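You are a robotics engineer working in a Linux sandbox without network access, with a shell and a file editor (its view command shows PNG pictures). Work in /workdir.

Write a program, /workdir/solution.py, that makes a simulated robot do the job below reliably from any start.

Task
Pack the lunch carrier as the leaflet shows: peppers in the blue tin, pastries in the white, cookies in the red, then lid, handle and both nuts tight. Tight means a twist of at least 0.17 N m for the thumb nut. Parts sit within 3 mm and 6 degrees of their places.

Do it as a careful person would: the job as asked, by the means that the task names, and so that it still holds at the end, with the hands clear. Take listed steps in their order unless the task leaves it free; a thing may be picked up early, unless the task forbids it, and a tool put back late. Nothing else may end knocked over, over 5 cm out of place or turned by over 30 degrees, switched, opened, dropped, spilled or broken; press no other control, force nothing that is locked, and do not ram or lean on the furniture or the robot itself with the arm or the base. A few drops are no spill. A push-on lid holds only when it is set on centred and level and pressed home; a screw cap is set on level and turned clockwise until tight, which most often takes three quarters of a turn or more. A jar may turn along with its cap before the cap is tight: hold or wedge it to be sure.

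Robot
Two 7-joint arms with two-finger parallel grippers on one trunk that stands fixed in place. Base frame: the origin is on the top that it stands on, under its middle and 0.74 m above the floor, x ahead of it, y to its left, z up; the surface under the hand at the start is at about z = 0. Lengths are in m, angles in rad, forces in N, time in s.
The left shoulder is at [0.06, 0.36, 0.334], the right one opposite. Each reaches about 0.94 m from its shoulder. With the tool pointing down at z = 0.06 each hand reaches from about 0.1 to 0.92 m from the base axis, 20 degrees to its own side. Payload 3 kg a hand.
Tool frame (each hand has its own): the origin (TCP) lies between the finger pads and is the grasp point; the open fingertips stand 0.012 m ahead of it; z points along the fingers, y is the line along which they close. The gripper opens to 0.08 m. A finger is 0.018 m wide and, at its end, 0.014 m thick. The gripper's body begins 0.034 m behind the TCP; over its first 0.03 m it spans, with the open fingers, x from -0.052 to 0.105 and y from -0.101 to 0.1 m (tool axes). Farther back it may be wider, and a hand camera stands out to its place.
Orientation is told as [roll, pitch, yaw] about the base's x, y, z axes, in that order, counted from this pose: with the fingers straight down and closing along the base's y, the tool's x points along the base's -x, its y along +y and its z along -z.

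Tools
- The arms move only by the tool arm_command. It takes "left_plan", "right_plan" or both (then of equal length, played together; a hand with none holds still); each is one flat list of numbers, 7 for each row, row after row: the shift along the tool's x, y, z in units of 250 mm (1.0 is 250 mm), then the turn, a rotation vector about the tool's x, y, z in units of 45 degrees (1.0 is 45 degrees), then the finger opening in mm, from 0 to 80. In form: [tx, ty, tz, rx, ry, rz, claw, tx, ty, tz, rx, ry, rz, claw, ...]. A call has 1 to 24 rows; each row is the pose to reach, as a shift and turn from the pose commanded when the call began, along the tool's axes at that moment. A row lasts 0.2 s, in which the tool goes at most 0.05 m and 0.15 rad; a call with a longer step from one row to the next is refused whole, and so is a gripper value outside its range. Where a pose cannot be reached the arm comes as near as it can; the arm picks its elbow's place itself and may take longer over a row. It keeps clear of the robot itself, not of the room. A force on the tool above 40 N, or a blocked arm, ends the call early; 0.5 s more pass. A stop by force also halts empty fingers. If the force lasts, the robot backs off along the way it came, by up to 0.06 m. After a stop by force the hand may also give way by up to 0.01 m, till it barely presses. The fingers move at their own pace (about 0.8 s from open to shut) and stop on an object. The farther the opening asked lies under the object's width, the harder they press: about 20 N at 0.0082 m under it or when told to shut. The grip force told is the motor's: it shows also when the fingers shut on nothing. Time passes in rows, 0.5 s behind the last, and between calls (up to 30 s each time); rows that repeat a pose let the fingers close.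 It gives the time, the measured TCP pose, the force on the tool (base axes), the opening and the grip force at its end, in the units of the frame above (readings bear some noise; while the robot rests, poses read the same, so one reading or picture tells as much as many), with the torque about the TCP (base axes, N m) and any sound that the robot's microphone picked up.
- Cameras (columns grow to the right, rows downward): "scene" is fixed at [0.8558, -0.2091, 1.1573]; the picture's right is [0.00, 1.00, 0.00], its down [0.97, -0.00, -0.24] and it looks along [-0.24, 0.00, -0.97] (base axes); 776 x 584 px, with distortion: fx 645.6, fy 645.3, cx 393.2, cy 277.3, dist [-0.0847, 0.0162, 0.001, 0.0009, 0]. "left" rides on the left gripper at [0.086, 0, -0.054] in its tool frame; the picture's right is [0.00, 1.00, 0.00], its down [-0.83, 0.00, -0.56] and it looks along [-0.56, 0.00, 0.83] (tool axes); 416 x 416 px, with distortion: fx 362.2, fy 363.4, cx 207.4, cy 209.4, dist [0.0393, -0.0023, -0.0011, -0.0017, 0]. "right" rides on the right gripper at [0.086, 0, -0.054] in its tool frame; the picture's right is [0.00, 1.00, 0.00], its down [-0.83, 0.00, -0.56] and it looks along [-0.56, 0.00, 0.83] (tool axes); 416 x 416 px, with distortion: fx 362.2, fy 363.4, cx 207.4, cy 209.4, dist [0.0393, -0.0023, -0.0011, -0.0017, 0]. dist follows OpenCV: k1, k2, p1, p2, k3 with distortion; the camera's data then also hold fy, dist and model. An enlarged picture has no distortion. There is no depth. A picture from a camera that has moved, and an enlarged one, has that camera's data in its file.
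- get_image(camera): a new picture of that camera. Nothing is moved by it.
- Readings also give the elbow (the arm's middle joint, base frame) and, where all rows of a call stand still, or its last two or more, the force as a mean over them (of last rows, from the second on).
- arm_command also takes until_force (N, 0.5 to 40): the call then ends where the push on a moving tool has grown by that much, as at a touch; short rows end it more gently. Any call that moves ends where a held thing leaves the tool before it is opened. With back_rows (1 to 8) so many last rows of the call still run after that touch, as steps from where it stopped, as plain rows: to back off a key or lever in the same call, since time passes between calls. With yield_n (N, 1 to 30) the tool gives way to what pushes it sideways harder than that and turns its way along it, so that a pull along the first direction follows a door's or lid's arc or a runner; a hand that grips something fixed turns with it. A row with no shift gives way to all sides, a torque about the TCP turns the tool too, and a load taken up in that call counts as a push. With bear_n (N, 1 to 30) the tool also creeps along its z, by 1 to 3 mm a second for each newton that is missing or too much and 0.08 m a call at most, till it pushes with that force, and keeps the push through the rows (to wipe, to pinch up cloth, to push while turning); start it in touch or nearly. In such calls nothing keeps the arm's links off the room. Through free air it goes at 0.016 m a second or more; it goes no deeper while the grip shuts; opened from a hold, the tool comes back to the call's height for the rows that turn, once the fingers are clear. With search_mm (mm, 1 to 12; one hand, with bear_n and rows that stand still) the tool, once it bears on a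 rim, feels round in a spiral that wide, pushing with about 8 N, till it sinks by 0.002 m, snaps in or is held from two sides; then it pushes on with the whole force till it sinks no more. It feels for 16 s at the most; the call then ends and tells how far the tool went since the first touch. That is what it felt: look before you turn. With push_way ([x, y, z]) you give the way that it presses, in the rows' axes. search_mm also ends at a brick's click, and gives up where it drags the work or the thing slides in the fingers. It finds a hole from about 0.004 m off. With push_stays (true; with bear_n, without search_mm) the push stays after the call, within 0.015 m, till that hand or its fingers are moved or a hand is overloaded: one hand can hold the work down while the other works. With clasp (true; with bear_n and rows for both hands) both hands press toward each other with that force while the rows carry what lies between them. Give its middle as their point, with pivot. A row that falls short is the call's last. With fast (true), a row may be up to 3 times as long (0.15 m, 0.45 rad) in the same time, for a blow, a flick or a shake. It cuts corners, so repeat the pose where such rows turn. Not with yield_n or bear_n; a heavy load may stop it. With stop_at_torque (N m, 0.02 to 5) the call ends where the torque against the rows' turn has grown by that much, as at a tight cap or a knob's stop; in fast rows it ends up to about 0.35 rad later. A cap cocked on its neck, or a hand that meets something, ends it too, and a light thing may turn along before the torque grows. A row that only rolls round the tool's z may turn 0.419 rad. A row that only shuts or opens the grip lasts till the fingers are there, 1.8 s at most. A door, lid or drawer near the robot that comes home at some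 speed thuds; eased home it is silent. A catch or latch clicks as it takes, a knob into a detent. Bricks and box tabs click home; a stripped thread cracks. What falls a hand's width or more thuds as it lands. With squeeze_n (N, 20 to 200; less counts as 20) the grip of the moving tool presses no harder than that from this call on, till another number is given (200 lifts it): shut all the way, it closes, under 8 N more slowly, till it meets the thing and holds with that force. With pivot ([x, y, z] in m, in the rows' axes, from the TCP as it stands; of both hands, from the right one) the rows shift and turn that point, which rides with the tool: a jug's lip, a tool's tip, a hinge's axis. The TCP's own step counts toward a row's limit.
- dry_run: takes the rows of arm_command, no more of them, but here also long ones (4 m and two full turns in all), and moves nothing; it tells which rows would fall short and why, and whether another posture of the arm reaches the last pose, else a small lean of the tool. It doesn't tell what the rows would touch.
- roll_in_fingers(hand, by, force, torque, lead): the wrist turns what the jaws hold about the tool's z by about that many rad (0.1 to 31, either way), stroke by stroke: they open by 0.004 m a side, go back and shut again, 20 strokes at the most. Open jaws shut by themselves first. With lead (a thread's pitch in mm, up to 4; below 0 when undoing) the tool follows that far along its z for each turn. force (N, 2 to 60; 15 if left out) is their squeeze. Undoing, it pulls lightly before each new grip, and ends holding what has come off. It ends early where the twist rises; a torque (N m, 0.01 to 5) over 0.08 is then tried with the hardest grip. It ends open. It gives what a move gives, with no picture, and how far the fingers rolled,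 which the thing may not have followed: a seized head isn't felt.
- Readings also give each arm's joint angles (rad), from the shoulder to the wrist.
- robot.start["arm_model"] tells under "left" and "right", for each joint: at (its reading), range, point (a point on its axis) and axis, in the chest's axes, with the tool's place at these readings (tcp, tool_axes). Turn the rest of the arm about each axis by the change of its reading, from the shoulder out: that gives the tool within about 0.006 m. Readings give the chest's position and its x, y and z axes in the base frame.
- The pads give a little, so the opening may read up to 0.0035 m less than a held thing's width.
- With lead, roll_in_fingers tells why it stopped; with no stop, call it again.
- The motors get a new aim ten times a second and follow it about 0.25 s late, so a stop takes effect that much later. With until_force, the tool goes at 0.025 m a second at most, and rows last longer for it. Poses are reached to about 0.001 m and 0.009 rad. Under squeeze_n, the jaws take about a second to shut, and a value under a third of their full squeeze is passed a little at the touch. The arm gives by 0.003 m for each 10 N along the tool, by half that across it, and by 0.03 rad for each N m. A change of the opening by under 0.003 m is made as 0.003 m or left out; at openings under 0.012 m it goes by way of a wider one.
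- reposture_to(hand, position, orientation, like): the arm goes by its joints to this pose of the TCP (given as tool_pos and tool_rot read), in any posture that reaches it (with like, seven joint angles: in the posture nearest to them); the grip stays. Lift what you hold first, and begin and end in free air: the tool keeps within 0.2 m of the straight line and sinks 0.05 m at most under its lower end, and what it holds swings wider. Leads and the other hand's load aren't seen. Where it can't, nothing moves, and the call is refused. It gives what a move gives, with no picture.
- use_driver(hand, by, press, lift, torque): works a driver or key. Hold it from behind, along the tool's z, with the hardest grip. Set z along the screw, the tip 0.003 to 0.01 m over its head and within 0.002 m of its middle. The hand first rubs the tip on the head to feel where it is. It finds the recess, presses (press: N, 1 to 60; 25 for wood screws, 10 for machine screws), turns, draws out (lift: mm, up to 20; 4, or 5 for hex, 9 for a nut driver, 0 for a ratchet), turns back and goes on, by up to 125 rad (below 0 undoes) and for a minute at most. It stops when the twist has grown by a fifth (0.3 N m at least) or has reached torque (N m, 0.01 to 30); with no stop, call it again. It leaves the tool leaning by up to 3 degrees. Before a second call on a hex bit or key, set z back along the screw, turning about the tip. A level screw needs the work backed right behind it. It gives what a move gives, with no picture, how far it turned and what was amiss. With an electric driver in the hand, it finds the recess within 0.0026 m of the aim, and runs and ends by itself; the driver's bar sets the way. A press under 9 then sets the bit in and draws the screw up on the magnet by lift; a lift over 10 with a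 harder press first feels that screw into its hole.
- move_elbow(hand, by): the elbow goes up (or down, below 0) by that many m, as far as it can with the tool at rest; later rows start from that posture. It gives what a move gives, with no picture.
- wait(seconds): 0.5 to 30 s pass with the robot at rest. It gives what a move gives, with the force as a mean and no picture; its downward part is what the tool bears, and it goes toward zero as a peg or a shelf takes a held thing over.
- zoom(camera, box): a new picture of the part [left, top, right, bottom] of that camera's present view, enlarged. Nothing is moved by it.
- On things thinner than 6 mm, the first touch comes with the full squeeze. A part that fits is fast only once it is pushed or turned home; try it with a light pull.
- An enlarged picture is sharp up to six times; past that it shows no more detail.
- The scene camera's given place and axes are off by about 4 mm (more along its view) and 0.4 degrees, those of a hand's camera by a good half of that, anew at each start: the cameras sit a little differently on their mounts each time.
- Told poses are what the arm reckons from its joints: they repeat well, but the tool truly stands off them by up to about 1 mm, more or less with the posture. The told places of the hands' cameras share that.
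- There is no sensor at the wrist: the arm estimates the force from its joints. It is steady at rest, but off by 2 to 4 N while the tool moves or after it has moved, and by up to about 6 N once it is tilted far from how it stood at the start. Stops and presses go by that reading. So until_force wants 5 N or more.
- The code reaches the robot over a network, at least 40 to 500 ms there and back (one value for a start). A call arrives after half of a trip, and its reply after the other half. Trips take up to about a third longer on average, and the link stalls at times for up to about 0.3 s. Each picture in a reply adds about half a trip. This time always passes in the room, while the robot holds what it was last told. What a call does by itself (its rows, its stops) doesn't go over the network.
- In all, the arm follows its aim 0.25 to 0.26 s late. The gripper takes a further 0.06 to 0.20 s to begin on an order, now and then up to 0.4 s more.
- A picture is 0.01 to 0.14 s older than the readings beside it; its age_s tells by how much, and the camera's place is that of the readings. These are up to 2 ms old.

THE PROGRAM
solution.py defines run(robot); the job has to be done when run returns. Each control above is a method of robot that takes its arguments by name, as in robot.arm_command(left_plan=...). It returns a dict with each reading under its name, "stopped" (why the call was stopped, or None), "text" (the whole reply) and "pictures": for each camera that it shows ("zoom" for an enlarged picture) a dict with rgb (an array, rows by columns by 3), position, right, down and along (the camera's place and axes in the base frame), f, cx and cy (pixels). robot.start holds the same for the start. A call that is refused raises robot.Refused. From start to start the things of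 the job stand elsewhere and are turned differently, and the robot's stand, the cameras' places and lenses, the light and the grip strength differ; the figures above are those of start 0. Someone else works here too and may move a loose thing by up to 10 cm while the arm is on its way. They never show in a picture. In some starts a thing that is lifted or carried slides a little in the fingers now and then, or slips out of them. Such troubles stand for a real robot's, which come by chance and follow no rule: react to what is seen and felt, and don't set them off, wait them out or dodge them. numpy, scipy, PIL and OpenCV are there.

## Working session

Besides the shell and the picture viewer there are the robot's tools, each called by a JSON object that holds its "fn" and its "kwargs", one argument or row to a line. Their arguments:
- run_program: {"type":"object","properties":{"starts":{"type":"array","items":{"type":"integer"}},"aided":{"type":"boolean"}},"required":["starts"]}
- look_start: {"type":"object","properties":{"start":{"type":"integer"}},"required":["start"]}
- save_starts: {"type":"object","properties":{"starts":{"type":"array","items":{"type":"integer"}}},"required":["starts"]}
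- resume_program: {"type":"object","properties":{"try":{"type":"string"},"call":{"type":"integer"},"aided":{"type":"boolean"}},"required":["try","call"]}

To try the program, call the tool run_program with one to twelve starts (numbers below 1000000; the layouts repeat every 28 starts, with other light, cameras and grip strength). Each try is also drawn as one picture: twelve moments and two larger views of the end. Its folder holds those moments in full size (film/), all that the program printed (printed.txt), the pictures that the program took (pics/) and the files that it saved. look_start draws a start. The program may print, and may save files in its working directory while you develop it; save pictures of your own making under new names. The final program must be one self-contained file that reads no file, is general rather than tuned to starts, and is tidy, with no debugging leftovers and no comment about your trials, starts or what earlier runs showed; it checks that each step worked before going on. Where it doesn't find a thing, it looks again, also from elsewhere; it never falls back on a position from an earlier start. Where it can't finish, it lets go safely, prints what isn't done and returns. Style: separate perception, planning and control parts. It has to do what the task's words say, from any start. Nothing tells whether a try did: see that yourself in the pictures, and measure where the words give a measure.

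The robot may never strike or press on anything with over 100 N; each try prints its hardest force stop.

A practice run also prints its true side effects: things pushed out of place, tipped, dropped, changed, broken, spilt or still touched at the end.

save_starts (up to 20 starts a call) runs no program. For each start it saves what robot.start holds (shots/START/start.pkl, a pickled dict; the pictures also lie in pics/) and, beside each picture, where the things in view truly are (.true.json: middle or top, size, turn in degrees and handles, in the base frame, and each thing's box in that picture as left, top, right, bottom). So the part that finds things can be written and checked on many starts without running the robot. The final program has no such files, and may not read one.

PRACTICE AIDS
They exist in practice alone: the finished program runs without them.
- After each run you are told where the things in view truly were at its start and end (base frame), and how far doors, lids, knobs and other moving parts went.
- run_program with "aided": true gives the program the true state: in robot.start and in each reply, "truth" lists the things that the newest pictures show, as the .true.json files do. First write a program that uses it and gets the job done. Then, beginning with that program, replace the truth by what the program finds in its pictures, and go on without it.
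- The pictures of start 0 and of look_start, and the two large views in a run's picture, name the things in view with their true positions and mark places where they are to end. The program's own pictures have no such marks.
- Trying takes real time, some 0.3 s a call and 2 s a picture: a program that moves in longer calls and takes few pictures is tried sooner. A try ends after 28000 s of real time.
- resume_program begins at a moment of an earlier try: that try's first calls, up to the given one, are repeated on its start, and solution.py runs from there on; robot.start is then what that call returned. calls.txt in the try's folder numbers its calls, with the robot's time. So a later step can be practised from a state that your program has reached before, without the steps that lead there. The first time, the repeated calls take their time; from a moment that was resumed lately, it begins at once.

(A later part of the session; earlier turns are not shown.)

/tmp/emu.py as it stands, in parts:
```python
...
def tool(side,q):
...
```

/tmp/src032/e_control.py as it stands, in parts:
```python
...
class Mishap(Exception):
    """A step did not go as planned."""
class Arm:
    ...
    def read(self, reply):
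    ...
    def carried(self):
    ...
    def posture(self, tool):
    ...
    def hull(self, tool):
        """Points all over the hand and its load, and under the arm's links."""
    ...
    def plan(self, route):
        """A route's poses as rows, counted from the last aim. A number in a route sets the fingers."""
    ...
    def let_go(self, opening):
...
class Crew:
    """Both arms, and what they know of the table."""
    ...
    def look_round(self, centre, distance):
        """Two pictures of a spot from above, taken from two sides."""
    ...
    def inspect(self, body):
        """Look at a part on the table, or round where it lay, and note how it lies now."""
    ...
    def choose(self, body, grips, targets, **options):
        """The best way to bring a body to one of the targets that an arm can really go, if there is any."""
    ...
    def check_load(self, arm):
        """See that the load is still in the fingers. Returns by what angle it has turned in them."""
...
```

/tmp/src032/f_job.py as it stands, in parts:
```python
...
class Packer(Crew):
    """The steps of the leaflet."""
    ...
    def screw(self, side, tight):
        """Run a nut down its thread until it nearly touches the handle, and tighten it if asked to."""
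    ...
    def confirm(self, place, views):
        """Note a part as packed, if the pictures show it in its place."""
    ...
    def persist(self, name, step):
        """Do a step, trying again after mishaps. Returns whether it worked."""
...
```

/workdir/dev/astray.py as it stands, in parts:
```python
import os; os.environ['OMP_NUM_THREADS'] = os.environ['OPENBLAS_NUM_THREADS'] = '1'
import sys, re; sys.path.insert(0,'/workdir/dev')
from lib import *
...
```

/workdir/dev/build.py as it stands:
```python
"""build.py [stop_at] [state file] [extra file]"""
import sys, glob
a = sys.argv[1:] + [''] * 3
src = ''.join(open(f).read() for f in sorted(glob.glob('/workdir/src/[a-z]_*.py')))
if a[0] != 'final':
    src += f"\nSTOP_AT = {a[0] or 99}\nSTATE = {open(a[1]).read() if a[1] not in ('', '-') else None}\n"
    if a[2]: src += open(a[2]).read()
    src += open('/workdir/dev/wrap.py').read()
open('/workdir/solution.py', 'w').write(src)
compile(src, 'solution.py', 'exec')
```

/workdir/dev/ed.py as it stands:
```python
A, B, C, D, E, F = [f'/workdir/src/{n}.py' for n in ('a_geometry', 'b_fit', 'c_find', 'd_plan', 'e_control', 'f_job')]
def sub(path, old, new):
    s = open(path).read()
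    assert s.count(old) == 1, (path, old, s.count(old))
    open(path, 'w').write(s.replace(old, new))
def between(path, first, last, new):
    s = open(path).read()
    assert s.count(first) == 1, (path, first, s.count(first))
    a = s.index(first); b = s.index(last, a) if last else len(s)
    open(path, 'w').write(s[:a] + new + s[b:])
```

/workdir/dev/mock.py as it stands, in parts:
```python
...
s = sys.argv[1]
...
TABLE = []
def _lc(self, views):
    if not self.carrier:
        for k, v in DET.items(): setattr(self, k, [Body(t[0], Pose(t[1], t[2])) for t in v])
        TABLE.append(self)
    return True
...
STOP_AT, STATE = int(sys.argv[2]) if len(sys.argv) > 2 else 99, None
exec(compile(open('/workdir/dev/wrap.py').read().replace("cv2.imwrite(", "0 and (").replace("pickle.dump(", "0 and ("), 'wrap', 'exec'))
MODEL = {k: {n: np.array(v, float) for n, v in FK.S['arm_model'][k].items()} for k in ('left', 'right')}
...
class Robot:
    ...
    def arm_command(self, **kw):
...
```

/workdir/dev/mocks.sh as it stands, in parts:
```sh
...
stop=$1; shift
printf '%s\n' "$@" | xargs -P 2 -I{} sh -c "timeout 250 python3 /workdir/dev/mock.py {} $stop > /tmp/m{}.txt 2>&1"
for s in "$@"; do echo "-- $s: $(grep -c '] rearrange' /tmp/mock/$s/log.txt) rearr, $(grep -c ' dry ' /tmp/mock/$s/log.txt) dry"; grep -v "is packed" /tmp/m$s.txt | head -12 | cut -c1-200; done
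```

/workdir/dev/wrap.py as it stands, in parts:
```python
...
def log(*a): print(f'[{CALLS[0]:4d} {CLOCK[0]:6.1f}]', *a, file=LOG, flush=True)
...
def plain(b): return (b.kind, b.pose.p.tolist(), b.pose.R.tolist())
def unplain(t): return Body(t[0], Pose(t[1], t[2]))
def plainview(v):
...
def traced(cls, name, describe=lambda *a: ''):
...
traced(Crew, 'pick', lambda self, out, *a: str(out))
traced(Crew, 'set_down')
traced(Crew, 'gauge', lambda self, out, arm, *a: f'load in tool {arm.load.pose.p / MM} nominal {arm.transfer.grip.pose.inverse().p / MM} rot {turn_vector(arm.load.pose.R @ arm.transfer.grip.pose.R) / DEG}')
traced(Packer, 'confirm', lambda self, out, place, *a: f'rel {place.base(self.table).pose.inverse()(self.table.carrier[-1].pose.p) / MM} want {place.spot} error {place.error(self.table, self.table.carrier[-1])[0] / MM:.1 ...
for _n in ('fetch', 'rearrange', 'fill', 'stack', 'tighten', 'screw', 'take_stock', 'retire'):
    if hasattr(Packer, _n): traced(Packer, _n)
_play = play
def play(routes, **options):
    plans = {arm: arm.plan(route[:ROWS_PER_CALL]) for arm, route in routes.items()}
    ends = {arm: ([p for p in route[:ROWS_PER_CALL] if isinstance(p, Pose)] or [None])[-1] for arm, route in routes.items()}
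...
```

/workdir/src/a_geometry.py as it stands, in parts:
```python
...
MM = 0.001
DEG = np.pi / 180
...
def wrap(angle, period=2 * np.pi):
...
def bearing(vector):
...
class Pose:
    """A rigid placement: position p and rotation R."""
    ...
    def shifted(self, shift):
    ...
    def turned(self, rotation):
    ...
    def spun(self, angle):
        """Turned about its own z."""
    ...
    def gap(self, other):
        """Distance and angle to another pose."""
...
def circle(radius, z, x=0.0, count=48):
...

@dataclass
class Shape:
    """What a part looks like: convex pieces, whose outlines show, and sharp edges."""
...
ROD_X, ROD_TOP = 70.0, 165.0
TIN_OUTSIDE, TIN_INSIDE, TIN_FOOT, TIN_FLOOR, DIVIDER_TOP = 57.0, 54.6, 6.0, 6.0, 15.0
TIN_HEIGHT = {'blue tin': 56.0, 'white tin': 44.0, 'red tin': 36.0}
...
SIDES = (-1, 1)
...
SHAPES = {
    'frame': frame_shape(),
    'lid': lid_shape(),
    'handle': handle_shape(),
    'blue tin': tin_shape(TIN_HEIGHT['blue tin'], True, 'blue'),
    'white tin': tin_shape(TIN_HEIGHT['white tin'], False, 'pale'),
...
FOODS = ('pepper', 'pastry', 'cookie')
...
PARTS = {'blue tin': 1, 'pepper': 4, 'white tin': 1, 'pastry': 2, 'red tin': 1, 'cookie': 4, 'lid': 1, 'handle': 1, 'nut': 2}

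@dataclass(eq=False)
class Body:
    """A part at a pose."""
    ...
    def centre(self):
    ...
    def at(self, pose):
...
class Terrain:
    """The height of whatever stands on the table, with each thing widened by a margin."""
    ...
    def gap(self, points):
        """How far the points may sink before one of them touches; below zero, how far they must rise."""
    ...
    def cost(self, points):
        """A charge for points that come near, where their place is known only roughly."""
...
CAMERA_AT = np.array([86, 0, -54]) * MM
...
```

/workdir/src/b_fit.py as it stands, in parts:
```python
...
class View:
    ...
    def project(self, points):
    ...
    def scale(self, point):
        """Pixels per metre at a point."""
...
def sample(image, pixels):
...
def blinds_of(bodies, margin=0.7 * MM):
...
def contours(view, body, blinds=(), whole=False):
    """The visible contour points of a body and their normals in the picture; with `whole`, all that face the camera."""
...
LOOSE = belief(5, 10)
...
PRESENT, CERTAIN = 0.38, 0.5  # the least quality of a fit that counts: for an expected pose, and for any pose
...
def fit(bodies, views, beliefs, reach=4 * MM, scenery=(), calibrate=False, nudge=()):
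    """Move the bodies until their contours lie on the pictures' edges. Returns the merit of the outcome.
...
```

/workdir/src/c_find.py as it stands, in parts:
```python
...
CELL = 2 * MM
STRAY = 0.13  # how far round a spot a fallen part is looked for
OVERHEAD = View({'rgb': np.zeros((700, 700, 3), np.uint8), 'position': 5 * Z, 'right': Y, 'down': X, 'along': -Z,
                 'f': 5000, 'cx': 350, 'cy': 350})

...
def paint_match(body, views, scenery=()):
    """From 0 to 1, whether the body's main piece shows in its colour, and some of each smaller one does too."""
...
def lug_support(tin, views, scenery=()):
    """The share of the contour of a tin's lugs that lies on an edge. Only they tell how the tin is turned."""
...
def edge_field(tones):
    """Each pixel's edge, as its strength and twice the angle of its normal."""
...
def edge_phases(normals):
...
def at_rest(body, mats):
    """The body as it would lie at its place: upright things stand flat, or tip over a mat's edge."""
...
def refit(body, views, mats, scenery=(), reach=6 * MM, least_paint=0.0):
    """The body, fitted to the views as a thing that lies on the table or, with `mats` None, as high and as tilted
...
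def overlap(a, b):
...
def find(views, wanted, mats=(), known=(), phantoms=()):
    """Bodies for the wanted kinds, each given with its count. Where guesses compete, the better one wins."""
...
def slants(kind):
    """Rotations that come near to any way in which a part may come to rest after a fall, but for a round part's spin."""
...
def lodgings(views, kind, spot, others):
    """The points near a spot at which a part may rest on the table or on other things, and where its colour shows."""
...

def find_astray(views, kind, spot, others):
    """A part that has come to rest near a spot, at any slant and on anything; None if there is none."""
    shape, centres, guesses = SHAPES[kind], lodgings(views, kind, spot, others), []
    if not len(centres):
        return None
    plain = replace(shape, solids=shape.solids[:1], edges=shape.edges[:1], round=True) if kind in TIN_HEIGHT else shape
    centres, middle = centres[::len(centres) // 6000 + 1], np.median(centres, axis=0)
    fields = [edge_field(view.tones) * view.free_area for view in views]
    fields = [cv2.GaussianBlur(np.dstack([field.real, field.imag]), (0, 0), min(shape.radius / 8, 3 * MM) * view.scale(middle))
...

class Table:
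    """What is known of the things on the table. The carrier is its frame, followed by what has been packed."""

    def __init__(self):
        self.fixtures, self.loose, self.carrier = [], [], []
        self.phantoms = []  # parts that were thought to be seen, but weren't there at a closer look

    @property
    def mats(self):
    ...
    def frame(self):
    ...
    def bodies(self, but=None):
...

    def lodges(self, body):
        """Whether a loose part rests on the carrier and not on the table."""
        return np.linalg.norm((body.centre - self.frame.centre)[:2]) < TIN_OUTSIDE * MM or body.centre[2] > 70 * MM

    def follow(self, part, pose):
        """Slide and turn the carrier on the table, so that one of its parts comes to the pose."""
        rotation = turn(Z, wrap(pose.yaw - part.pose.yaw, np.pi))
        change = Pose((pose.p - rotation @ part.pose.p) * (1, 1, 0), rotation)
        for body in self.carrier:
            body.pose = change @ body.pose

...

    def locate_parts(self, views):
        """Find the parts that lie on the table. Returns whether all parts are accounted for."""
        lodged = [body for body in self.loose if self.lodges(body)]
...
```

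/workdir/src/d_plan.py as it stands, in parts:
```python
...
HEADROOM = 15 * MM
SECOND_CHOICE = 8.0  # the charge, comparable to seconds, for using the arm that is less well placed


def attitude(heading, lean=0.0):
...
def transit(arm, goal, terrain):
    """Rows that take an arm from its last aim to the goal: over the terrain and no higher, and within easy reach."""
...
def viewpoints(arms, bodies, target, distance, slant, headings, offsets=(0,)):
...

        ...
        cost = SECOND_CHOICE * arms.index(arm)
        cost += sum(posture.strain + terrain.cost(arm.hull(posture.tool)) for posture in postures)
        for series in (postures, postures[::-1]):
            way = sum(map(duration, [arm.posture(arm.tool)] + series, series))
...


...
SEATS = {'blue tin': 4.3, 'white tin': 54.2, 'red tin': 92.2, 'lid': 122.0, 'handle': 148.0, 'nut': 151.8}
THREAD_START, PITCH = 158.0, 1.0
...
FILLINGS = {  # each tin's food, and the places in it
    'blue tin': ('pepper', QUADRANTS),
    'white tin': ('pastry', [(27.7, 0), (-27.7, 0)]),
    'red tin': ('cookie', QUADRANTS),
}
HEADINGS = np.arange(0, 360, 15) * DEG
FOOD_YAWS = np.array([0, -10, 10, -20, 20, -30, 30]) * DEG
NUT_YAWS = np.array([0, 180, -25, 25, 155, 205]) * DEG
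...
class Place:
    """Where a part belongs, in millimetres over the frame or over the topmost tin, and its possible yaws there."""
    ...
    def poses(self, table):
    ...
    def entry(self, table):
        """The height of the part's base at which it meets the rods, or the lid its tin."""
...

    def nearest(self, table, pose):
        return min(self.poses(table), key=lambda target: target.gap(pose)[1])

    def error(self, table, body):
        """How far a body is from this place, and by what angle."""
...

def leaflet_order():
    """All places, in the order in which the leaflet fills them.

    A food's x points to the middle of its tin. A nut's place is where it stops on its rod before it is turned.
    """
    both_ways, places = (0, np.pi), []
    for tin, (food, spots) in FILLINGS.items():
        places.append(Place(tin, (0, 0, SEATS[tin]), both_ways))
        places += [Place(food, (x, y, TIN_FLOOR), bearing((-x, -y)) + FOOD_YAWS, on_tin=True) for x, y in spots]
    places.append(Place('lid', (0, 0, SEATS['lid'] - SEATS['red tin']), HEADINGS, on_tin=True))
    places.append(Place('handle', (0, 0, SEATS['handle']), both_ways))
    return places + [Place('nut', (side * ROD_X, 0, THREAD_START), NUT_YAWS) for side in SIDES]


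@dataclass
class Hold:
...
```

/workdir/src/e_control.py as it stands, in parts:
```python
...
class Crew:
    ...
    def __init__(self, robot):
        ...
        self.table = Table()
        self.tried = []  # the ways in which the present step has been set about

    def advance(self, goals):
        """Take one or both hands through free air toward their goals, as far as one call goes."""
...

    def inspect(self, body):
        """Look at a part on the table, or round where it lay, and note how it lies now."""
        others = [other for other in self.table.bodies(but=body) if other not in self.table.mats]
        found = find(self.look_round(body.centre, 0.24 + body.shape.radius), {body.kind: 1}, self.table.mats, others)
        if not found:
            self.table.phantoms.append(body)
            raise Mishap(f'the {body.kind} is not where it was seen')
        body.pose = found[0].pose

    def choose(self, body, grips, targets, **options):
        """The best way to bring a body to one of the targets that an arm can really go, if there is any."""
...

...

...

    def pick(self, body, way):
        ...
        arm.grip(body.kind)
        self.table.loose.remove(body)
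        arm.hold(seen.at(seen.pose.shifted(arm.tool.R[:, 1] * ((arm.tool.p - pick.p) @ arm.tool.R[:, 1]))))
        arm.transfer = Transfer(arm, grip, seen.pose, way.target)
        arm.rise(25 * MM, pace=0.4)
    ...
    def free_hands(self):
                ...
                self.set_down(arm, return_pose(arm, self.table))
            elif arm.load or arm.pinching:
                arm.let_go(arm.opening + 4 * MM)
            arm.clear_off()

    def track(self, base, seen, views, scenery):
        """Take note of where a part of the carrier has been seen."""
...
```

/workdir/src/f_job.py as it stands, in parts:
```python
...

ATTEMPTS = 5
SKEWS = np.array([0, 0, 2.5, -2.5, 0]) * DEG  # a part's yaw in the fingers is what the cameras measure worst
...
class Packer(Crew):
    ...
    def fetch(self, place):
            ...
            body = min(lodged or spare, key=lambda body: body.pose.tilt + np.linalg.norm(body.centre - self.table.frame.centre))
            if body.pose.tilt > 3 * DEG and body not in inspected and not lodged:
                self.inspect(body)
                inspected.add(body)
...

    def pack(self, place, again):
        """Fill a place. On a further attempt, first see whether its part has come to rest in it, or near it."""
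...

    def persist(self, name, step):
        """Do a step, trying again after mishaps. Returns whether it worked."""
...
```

View /workdir/v/a.png

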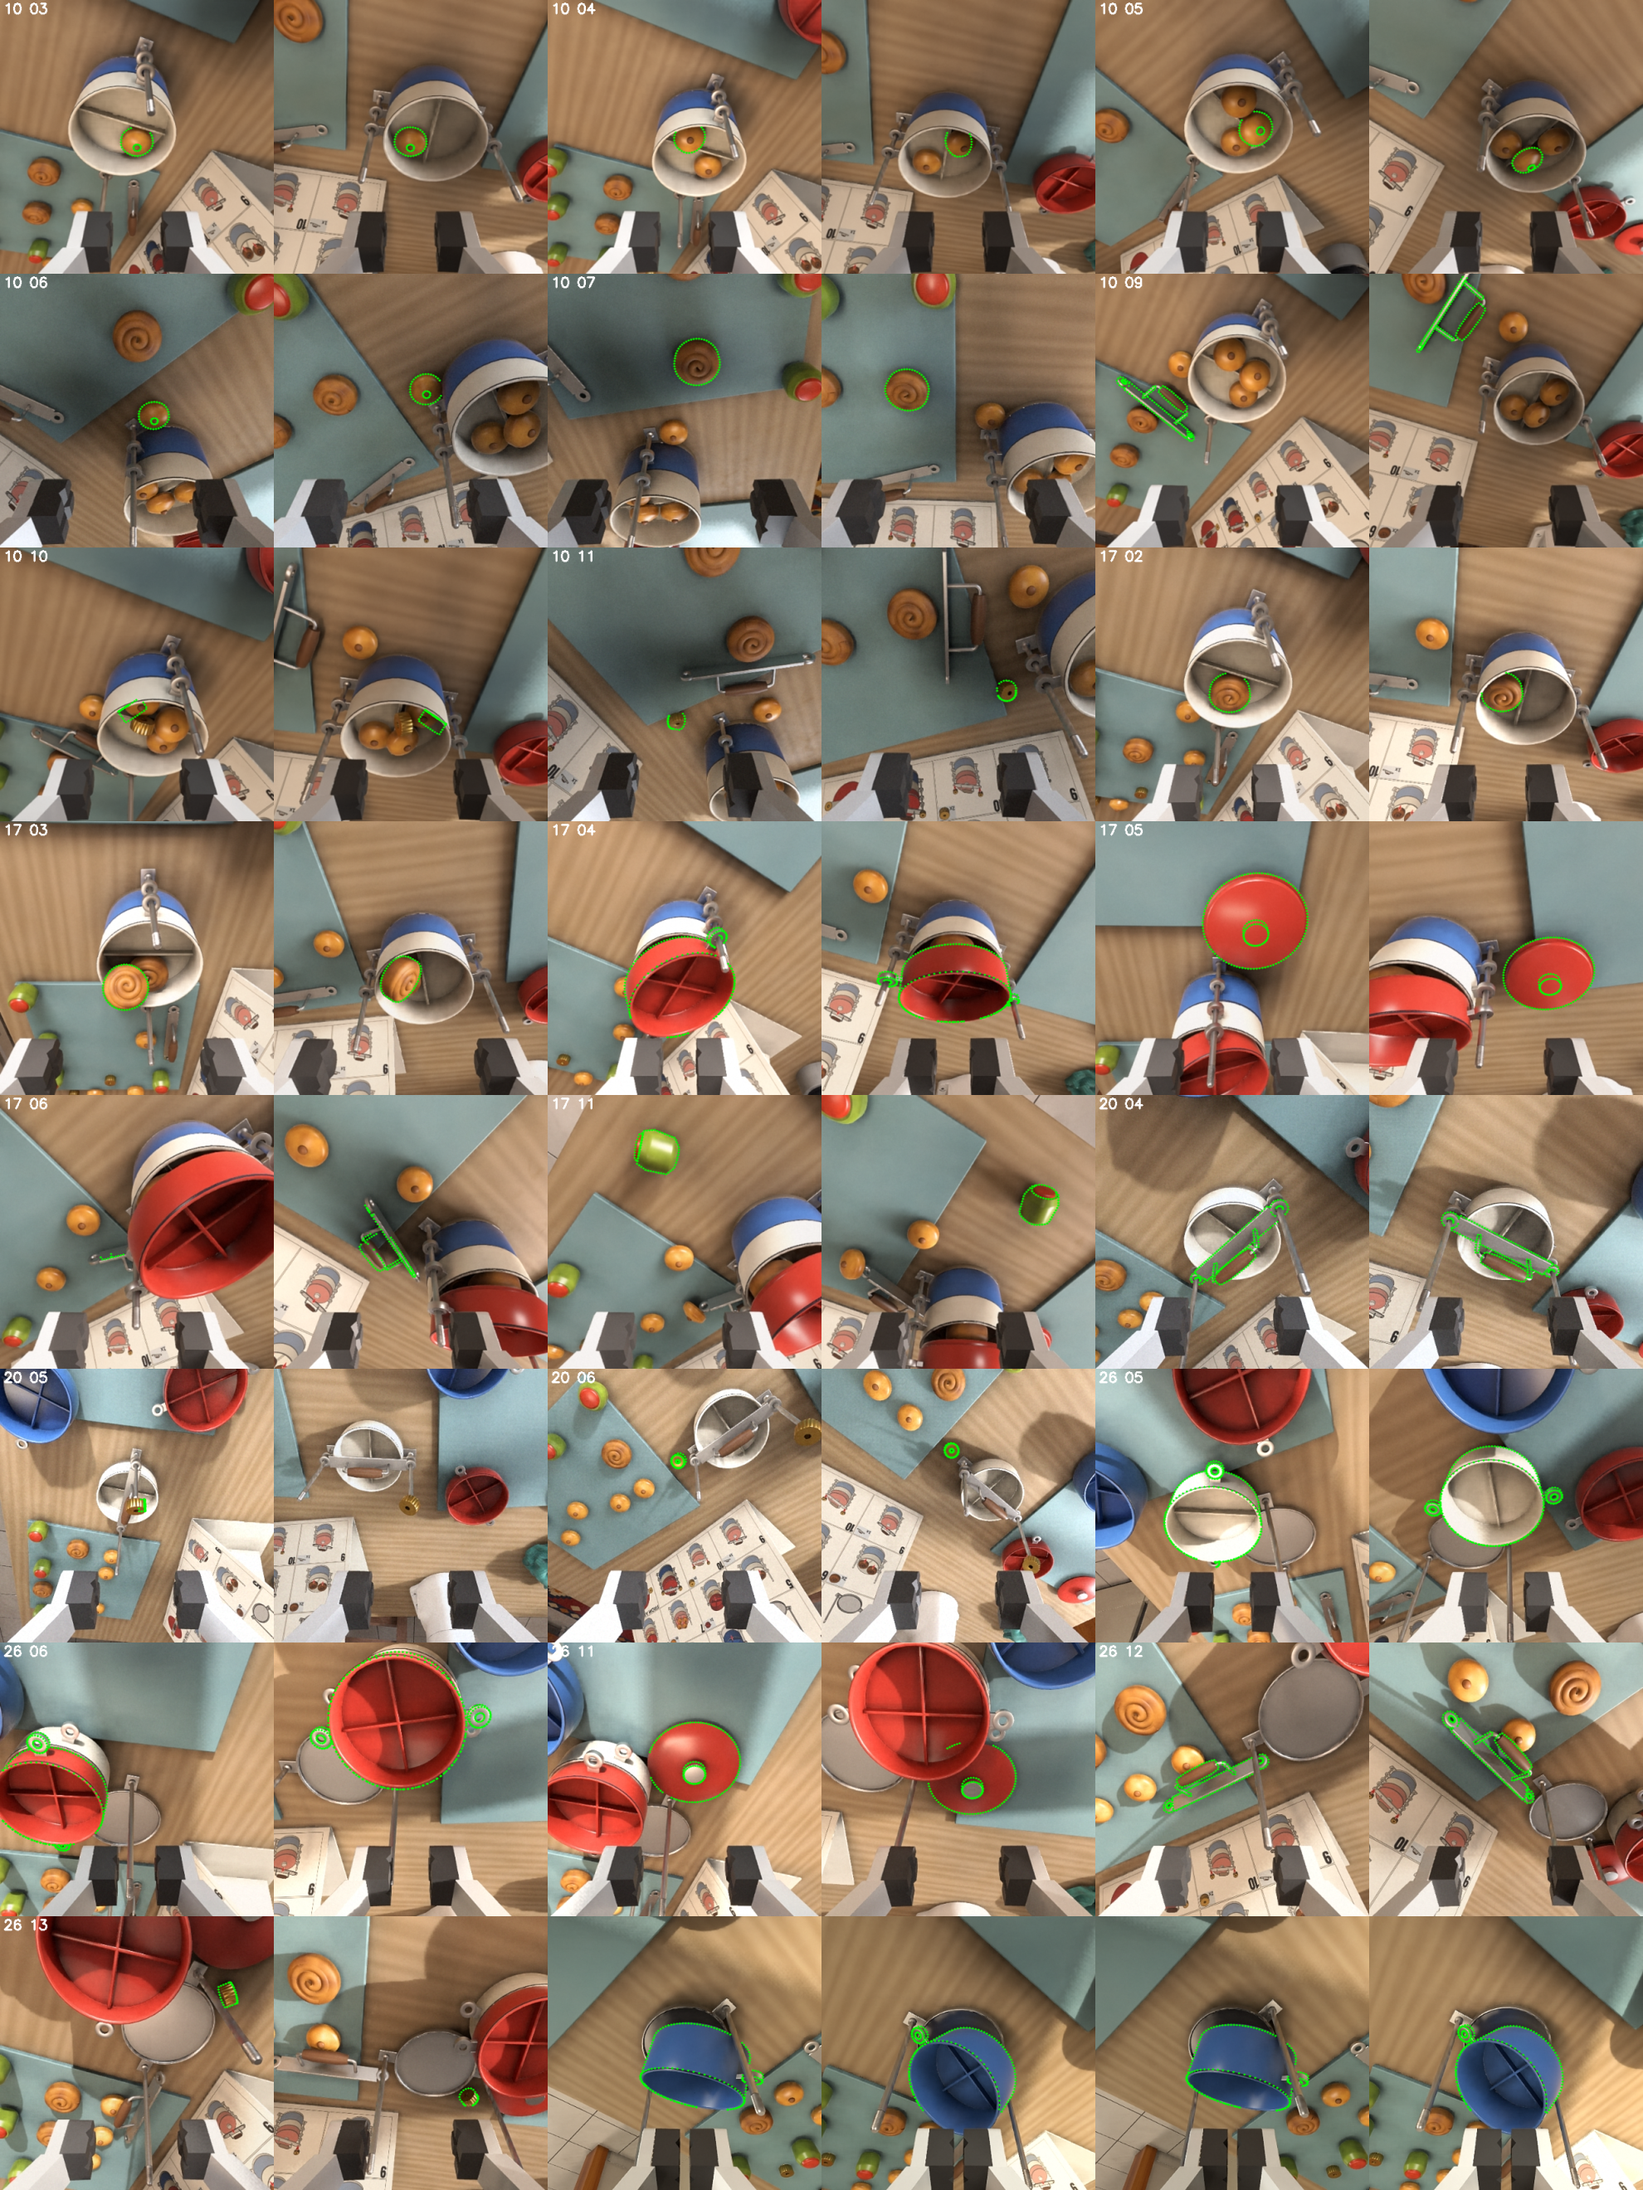

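```bash
cd /workdir; cat > /tmp/e2.py <<'EOF'
import sys; sys.path.insert(0, '/workdir/dev')
from ed import *
between(C, "def find_astray(views, kind, spot, others):", "class Table:", '''def rough_matches(views, kind, centres):
    """Guesses of a part with its middle at one of some points, at the slants where its outline matches best."""
    shape, middle, guesses = SHAPES[kind], np.median(centres, axis=0), []
    if kind in TIN_HEIGHT:
        shape = replace(shape, solids=shape.solids[:1], edges=shape.edges[:1], round=True)
    fields = [edge_field(view.tones) * view.free_area for view in views]
    fields = [cv2.GaussianBlur(np.dstack([field.real, field.imag]), (0, 0), min(shape.radius / 8, 3 * MM) * view.scale(middle))
              for field, view in zip(fields, views)]
    for rotation in slants(kind):
        sketch, scores = Body(kind, Pose(middle - rotation @ shape.centre, rotation), shape=shape), 0.0
        for view, field in zip(views, fields):
            points, normals = (part[::len(part) // 50 + 1] for part in contours(view, sketch, whole=True))
            pixels = view.project((points + (centres - middle)[:, None]).reshape(-1, 3)).reshape(len(centres), -1, 2)
            scores += (sample(field, pixels) @ (1, 1j) / edge_phases(normals)).real.mean(1)
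        guesses += [(scores[k], sketch.at(sketch.pose.shifted(centres[k] - middle))) for k in np.argsort(-scores)[:3]]
    kept = []
    for _, guess in sorted(guesses, key=lambda entry: -entry[0]):
        if len(kept) < 24 and sum(np.linalg.norm(guess.centre - body.centre) < shape.radius for body in kept) < 12:
            kept.append(guess)
    return kept


def find_astray(views, kind, spot, others):
    """A part that has come to rest near a spot, at any slant and on anything; None if there is none."""
    centres, found = lodgings(views, kind, spot, others), []
    for body in rough_matches(views, kind, centres[::len(centres) // 6000 + 1]) if len(centres) else ():
        for reach in (7 * MM, 2.5 * MM):
            fit([body], views, [LOOSE], reach, others)
        shown, whole = (sum(len(contours(view, body, blinds_of(others), whole)[0]) for view in views) for whole in (False, True))
        body.quality *= paint_match(body, views, others) * min(1, shown / whole / 0.6)
        if body.pose.tilt < 105 * DEG and not any(overlap(body, other) for other in others if other.kind == kind):
            found.append(body)
    best = max(found, key=lambda body: body.quality * (1 - 0.1 * body.pose.tilt), default=None)
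    if best and kind in TIN_HEIGHT:
        spins = [Body(kind, best.pose.spun(angle)) for angle in np.arange(0, 180, 2) * DEG]
        best = refit(max(spins, key=lambda tin: lug_support(tin, views, others)), views, None, others, 2.5 * MM)
    return best if best and best.quality > CERTAIN else None


''')
between(C, "    def lodges(self, body):", "    def follow(", '''    def lodges(self, body):
        """Whether a loose part rests on other things, and not just on the table."""
        resting = at_rest(body, self.mats)
        return body.centre[2] > resting.centre[2] + 8 * MM or body.pose.gap(resting.pose)[1] > 14 * DEG

    def lacks(self, kind):
        return sum(body.kind == kind for body in self.loose + self.carrier) < PARTS[kind]

''')
sub(C, '''    def locate_parts(self, views):''', '''    def locate_part(self, views, kind, spot, but=None):
        """A part near a spot, other than the known ones: flat on the table, unless it clearly matches better at a slant."""
        others = self.bodies(but)
        lying = next(iter(find(views, {kind: 1}, self.mats, [body for body in others if body not in self.mats])), None)
        if lying and lying.quality > CLEAR:
            return lying
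        astray = find_astray(views, kind, spot, others)
        return astray if astray and (not lying or astray.quality > 1.2 * lying.quality and self.lodges(astray)) else lying

    def locate_parts(self, views):''')
sub(C, "STRAY = 0.13  # how far round a spot a fallen part is looked for\n", "STRAY = 0.13  # how far round a spot a fallen part is looked for\nCLEAR = 0.68  # the quality of a fit that leaves no doubt\n")

# viewpoints: the line of sight should be free
sub(D, '''        cost += sum(posture.strain + terrain.cost(arm.hull(posture.tool)) for posture in postures)
''', '''        for posture in postures:
            sight = np.linspace(target, posture.tool(CAMERA_AT), 20)[6:]
            cost += posture.strain + terrain.cost(arm.hull(posture.tool)) + HIDDEN * (terrain.gap(sight) < -20 * MM)
''')
sub(D, "SECOND_CHOICE = 8.0  # the charge, comparable to seconds, for using the arm that is less well placed\n",
       "SECOND_CHOICE = 8.0  # the charge, comparable to seconds, for using the arm that is less well placed\nHIDDEN = 12.0  # that for a viewpoint with something in its line of sight\n")
sub(D, '''    def nearest(self, table, pose):''', '''    def taken(self, table):
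        return any(body.kind == self.kind and self.error(table, body)[0] < 15 * MM for body in table.carrier)

    def nearest(self, table, pose):''')
between(D, "def leaflet_order():", "@dataclass\nclass Hold:", '''def leaflet_order():
    """All places, in the order in which the leaflet fills them, and grouped by the kind of part.

    A food's x points to the middle of its tin. A nut's place is where it stops on its rod before it is turned.
    """
    both_ways, groups = (0, np.pi), []
    for tin, (food, spots) in FILLINGS.items():
        groups.append([Place(tin, (0, 0, SEATS[tin]), both_ways)])
        groups.append([Place(food, (x, y, TIN_FLOOR), bearing((-x, -y)) + FOOD_YAWS, on_tin=True) for x, y in spots])
    groups.append([Place('lid', (0, 0, SEATS['lid'] - SEATS['red tin']), HEADINGS, on_tin=True)])
    groups.append([Place('handle', (0, 0, SEATS['handle']), both_ways)])
    return groups + [[Place('nut', (side * ROD_X, 0, THREAD_START), NUT_YAWS) for side in SIDES]]


''')

between(E, "    def inspect(self, body):", "    def choose(", '''    def inspect(self, body):
        """Look at a loose part, or round where it lay, and note how it lies now."""
        found = self.table.locate_part(self.look_round(body.centre, 0.24 + body.shape.radius), body.kind, body.centre, but=body)
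        if not found:
            self.table.phantoms.append(body)
            raise Mishap(f'the {body.kind} is not where it was seen')
        body.pose, body.quality = found.pose, found.quality

''')
sub(E, '''        self.tried = []  # the ways in which the present step has been set about
''', '''        self.tried = []  # the ways in which the present step has been set about
        self.trail = []  # points along the way of the part that was last lost from the fingers
''')
sub(E, '''            elif arm.load or arm.pinching:
                arm.let_go(arm.opening + 4 * MM)
''', '''            elif arm.load or arm.pinching:
                if arm.load:
                    self.trail = np.linspace(arm.carried.centre, arm.transfer.origin.p, 3) * (1, 1, 0)
                arm.let_go(arm.opening + 4 * MM)
''')

sub(F, '''            if body.pose.tilt > 3 * DEG and body not in inspected and not lodged:
''', '''            if (body.pose.tilt > 3 * DEG or body.quality < CERTAIN) and body not in inspected:
''')
between(F, "    def pack(self, place, again):", "    def persist(", '''    def sits(self, place, views):
        try:
            self.confirm(place, views)
        except Mishap:
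            return False
        return True

    def seek(self, places):
        """Look for a part that is unaccounted for: on the carrier, along the way it was carried, and round the carrier.

        Returns whether it has come to rest in one of the places.
        """
        kind, middle = places[0].kind, places[0].poses(self.table)[0].p + Z * 0.02
        views = self.look_round(middle, 0.3)
        if any(self.sits(place, views) for place in places):
            return True
        for spot in (middle, *self.trail, *self.table.frame.pose(circle(90, 0, count=4))):
            if self.table.lacks(kind):
                found = self.table.locate_part(views if spot is middle else self.look_round(spot, 0.3), kind, spot)
                self.table.loose += filter(None, [found])
        return False

    def pack(self, places, again):
        """Fill the first free one of some places, unless an earlier attempt turns out to have filled one."""
        places = [place for place in places if not place.taken(self.table)]
        kind = places[0].kind
        self.table.loose = [body for body in self.table.loose if body.kind != kind or not self.table.lodges(body)]
        if not (again and (self.table.lacks(kind) or self.served in places) and self.seek(places)):
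            (self.fill if kind in FOODS else self.stack)(places[0])

    def steps(self):
        """The whole job as named steps. Each is told whether it is being tried again.

        The handle rocks on the lid's knob, so both nuts are run down before either is tightened.
        """
        steps = [(f'packing a {place.kind}', partial(self.pack, places)) for places in leaflet_order() for place in places]
        return steps + [('running the second nut down', lambda again: self.screw(1, tight=False)),
                        ('tightening the first nut', lambda again: self.screw(-1, tight=True)),
                        ('tightening the second nut', lambda again: self.screw(1, tight=True))]

''')
sub(D, "@dataclass\nclass Place:", "@dataclass(eq=False)\nclass Place:")
EOF
python3 /tmp/e2.py; python3 dev/astray.py | cut -c1-220; grep -h -A18 "^\[.*survey ->" runs/032_*/log.txt | grep -E "^(pepper|cookie|pastry|nut|lid|handle|red|white|blue)" | sed -E 's/^([a-z]+).*tilt=([0-9.]+) q=([0-9.]+).*/\1 \3/' | sort | awk '{k=$1; v=$NF; a[k]=a[k]" "v} END {for (k in a) print k, a[k]}'
```

```text
10/drop03 cookie n2064 cpu 3 cookie p=[445.13 -56.35  59.17] yaw=154.24 tilt=1.3 q=0.80 err [-2.  1. -1.] tilt 0 || REST -
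10/drop04 cookie n2063 cpu 4 cookie p=[488.63 -94.17  64.54] yaw=154.73 tilt=18.1 q=0.51 err [-4.  4. -1.] tilt 17 || REST -
10/drop05 cookie n3014 cpu 4 cookie p=[448.03 -85.77  66.91] yaw=-148.86 tilt=27.6 q=0.76 err [-2.  0. -0.] tilt 25 || REST -
10/drop06 cookie n1525 cpu 3 cookie p=[502.9  -10.69  -1.45] yaw=0.00 tilt=0.3 q=0.84 err [-0.  0. -1.] tilt 0 || REST [1. 0. 1.] tilt 0 q 0.81
10/drop07 pastry n663 cpu 3 pastry p=[550.2   92.46   7.66] yaw=-51.13 tilt=1.3 q=0.92 err [ 0.  1. -1.] tilt 0 || REST [0. 0. 0.] tilt 0 q 0.92
10/drop09 handle n9082 cpu 23 handle p=[534.04  67.15  18.64] yaw=159.82 tilt=94.5 q=0.72 err [-0.  1. -0.] tilt 94 || REST [ 0. -0. -0.] tilt 94 q 0.72
10/drop10 nut n17187 cpu 5 NONE || REST  tilt 0 q 0.42
10/drop11 nut n10100 cpu 4 nut p=[419.74  28.45   8.86] yaw=-152.17 tilt=96.2 q=0.66 || REST [1. 0. 2.] tilt 22 q 0.71
17/drop02 pastry n514 cpu 3 pastry p=[ 459.79 -136.3    59.87] yaw=102.80 tilt=0.1 q=0.82 err [ 1. -0. -1.] tilt 0 || REST -
17/drop03 pastry n904 cpu 3 pastry p=[ 489.53 -134.43   98.45] yaw=-116.66 tilt=51.9 q=0.85 err [ 1. -0.  3.] tilt 51 || REST -
17/drop04 red tin n3298 cpu 12 red tin p=[ 467.12 -160.14  102.22] yaw=-91.75 tilt=19.9 q=0.73 err [-0. -0.  4.] tilt 20 || REST -
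17/drop05 lid n2034 cpu 4 NONE || REST -
17/drop06 handle n8528 cpu 24 handle p=[410.18 -75.55   8.46] yaw=53.71 tilt=70.0 q=0.53 err [-7. -0. -1.] tilt 90 || REST -
17/drop11 pepper n178 cpu 2 pepper p=[ 625.49 -161.07   18.24] yaw=22.38 tilt=85.0 q=0.79 err [-0. -1.  0.] tilt 86 || REST [-0. -0. -1.] tilt 85 q 0.79
20/drop04 handle n9975 cpu 25 handle p=[ 464.1  -196.07   47.53] yaw=87.69 tilt=0.5 q=0.60 err [ 0.  0. -0.] tilt 0 || REST -
20/drop05 nut n11078 cpu 4 nut p=[ 438.78 -163.45   13.81] yaw=-168.45 tilt=88.9 q=0.82 || REST -
20/drop06 nut n11584 cpu 4 nut p=[471.34 -92.66  -0.55] yaw=56.48 tilt=17.1 q=0.81 || REST [2. 1. 1.] tilt 0 q 0.79
26/drop05 white tin n5020 cpu 18 white tin p=[ 518.24 -252.78    9.39] yaw=-113.09 tilt=1.2 q=0.79 err [-0. -0.  3.] tilt 1 || REST [ 0.  0. -4.] tilt 1 q 0.74
26/drop06 red tin n2137 cpu 11 red tin p=[ 539.67 -243.45   44.29] yaw=98.52 tilt=2.8 q=0.75 err [-0. -0.  3.] tilt 3 || REST -
26/drop11 lid n2768 cpu 5 lid p=[ 445.16 -308.4     7.74] yaw=51.43 tilt=0.2 q=0.87 err [-1.  1.  3.] tilt 0 || REST [ 0. -0.  0.] tilt 0 q 0.81
26/drop12 handle n9777 cpu 24 handle p=[434.21 -27.01  17.31] yaw=90.33 tilt=65.2 q=0.70 err [-1.  0.  1.] tilt 65 || REST [-15.  -0.  -1.] tilt 0 q 0.38
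26/drop13 nut n12396 cpu 4 nut p=[ 415.97 -225.24   12.03] yaw=-139.72 tilt=89.4 q=0.80 || REST [-0. -1.  0.] tilt 96 q 0.54
51/7 cpu 8 ('blue tin p=[ 504.45 -179.33   32.29] yaw=165.37 tilt=31.7 q=0.74', array([ 0.5202, -0.1757,  0.0586]))
51/9 cpu 8 ('blue tin p=[ 504.32 -179.52   32.1 ] yaw=165.27 tilt=31.6 q=0.73', array([ 0.5201, -0.1759,  0.0584]))
pastry  0.79 0.80 0.84 0.84 0.84 0.85 0.85 0.86 0.87 0.87 0.87 0.87 0.87 0.89 0.89 0.89 0.89 0.90 0.90 0.91 0.91 0.92 0.94 0.94
nut  0.64 0.71 0.73 0.77 0.79 0.80 0.80 0.81 0.81 0.82 0.83 0.83 0.84 0.84 0.84 0.84 0.84 0.84 0.84 0.85 0.85 0.85 0.86 0.86
red  0.68 0.68 0.72 0.73 0.73 0.75 0.75 0.75 0.77 0.77 0.78 0.80
lid  0.83 0.88 0.88 0.89 0.89 0.90 0.90 0.91 0.91 0.91 0.91 0.92
white  0.56 0.65 0.65 0.67 0.68 0.68 0.69 0.69 0.71
pepper  0.60 0.62 0.62 0.63 0.63 0.64 0.65 0.66 0.67 0.67 0.67 0.67 0.68 0.68 0.68 0.69 0.69 0.70 0.70 0.71 0.71 0.71 0.72 0.72 0.73 0.75 0.76
handle  0.64 0.66 0.71 0.73 0.73 0.74 0.74 0.74 0.75 0.75 0.76 0.77
cookie  0.71 0.78 0.78 0.79 0.79 0.80 0.81 0.81 0.81 0.82 0.82 0.83 0.84 0.84 0.84 0.84 0.84 0.84 0.84 0.84 0.85 0.85 0.85 0.85 0.85 0.85 0.85 0.85 0.85 0.85 0.85 0.86 0.86 0.86 0.86 0.86 0.86 0.86 0.86 0.86 0.86 0.87 0.88 0.88 0.88 0.89 0.89 0.89
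blue  0.64 0.64 0.64 0.65 0.66 0.69 0.69 0.70 0.70 0.70 0.71 0.72
```

```bash
cd /workdir; cat > /tmp/e3.py <<'EOF'
import sys; sys.path.insert(0, '/workdir/dev')
from ed import *
sub(C, '''        return body.centre[2] > resting.centre[2] + 8 * MM or body.pose.gap(resting.pose)[1] > 14 * DEG
''', '''        propped = body.centre[2] > resting.centre[2] + 8 * MM or body.pose.gap(resting.pose)[1] > 14 * DEG
        return propped or np.linalg.norm((body.centre - self.frame.centre)[:2]) < TIN_OUTSIDE * MM
''')
sub(F, '''        self.table.loose = [body for body in self.table.loose if body.kind != kind or not self.table.lodges(body)]
''', '')
sub(F, "if (body.pose.tilt > 3 * DEG or body.quality < CERTAIN) and body not in inspected:", "if (lodged or body.pose.tilt > 3 * DEG or body.quality < CERTAIN) and body not in inspected:")
sub(E, '''            self.table.phantoms.append(body)
''', '''            self.table.loose.remove(body)
            self.table.phantoms.append(body)
''')
sub(F, "ATTEMPTS = 5", "ATTEMPTS = 7")
sub('/workdir/dev/wrap.py', "def unplain(t): return Body(t[0], Pose(t[1], t[2]))", "def unplain(t): return Body(t[0], Pose(t[1], t[2]), 0.8)")
sub('/workdir/dev/wrap.py', "traced(Crew, 'set_down')", """traced(Crew, 'set_down')
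traced(Packer, 'seek', lambda self, out, *a: str(out))
_locate_part = Table.locate_part
def locate_part(self, views, kind, spot, but=None):
    t, out = time.process_time(), _locate_part(self, views, kind, spot, but)
    shown('locate', [out] if out else [], [out] if out else [], views, self.bodies(but), f'{kind} at {spot / MM} lodges {out and self.lodges(out)} cpu {time.process_time() - t:.0f}', kind=kind, spot=spot)
    return out
Table.locate_part = locate_part""")
sub('/workdir/dev/mock.py', "[Body(t[0], Pose(t[1], t[2])) for t in v])\n        TABLE", "[Body(t[0], Pose(t[1], t[2]), 0.8) for t in v])\n        TABLE")
EOF
python3 /tmp/e3.py
cat > dev/x9.py <<'EOF'

# ---------------------------------------------------------------- saboteur: drops parts on their way to the carrier
SCRIPTS = {  # kind -> distances (mm) from the goal at which it is dropped, one per carry
 0.5391: dict(skip=('pepper',), drops={'white tin': [40], 'pastry': [30, 100], 'cookie': [20, 60, 100], 'handle': [60], 'nut': [40]}),
 0.5621: dict(skip=('pastry',), drops={'blue tin': [20], 'pepper': [15, 45, 90], 'red tin': [110], 'cookie': [35], 'lid': [30], 'nut': [90]}),
 0.5206: dict(skip=('pepper', 'pastry'), drops={'white tin': [0], 'red tin': [0], 'cookie': [0, 10, 80], 'lid': [0], 'handle': [0, 120], 'nut': [0]}),
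}
SCRIPT = dict(skip=(), drops={})
_advance = Crew.advance
def advance(self, goals):
    for arm, goal in goals.items():
        backs = SCRIPT['drops'].get(arm.load and arm.load.kind)
        if backs and np.linalg.norm((goal.p - self.table.frame.centre)[:2]) < 0.1 and goal.p[2] > 0.17:
            route = transit(arm, goal, Terrain(self.table.bodies(), 15 * MM))
            if len(route) > 23: arm.run(route[:6]); return
            back = backs.pop(0); route = route + [route[-1]] * 2
            k = int(np.argmin([abs(np.linalg.norm((p.p - goal.p)[:2]) - back * MM) for p in route]))
            k += back == 0
            rows, claw = arm.plan(route[:k + 2]), arm.claw
            for row in rows[k:]: row[6] = min(80, arm.opening / MM + 12)
            r = self.robot.arm_command(**{f'{arm.side}_plan': np.ravel(rows).tolist()})
            arm.read(r); arm.aim, arm.claw = arm.tool, rows[-1][6] * MM
            arm.run([claw])
            log('DROP', arm.load.kind, back, arm.carried.centre / MM)
            self.check_load(arm)
    return _advance(self, goals)
Crew.advance = advance
_steps2, _run2 = Packer.steps, run
def steps(self): return [s for s in _steps2(self) if s[0].split()[-1] not in SCRIPT['skip']]
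Packer.steps = _steps = steps
def run(robot):
    key = min(SCRIPTS, key=lambda k: abs(k - robot.start['left_tool_pos'][0]))
    if abs(key - robot.start['left_tool_pos'][0]) < 2e-4: SCRIPT.update(SCRIPTS[key])
    _run2(robot)
EOF
cat dev/mocks.sh; timeout 500 bash dev/mocks.sh 99 20 7 2>&1 | tail -20; for s in 20 26 17; do python3 -c "
import pickle; print(pickle.load(open('/workdir/shots/$s/start.pkl','rb'))['left_tool_pos'])"; done
```

```text
#!/bin/bash
# mocks.sh stop starts...
export OMP_NUM_THREADS=1 OPENBLAS_NUM_THREADS=1
stop=$1; shift
printf '%s\n' "$@" | xargs -P 2 -I{} sh -c "timeout 250 python3 /workdir/dev/mock.py {} $stop > /tmp/m{}.txt 2>&1"
for s in "$@"; do echo "-- $s: $(grep -c '] rearrange' /tmp/mock/$s/log.txt) rearr, $(grep -c ' dry ' /tmp/mock/$s/log.txt) dry"; grep -v "is packed" /tmp/m$s.txt | head -12 | cut -c1-200; done
-- 20: 0 rearr, 0 dry
[477 629] end
start 20 cpu 26 {'elbow': 17.0, 'hinge': 0.51, 'link': 0.043, 'hand': 1.0, 'repost': 1.0}
-- 7: 0 rearr, 0 dry
[487 627] end
start 7 cpu 29 {'elbow': 6.0, 'hinge': 0.326, 'link': 0.044, 'hand': 1.0, 'repost': 0.0}
[0.5391, 0.2535, 0.3423]
[0.5621, 0.2131, 0.3067]
[0.5206, 0.206, 0.2622]
```

```bash
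cd /workdir; python3 dev/build.py 99 - dev/x9.py; rm -rf /tmp/src033; cp -r src /tmp/src033
```

```text
(no output)
```

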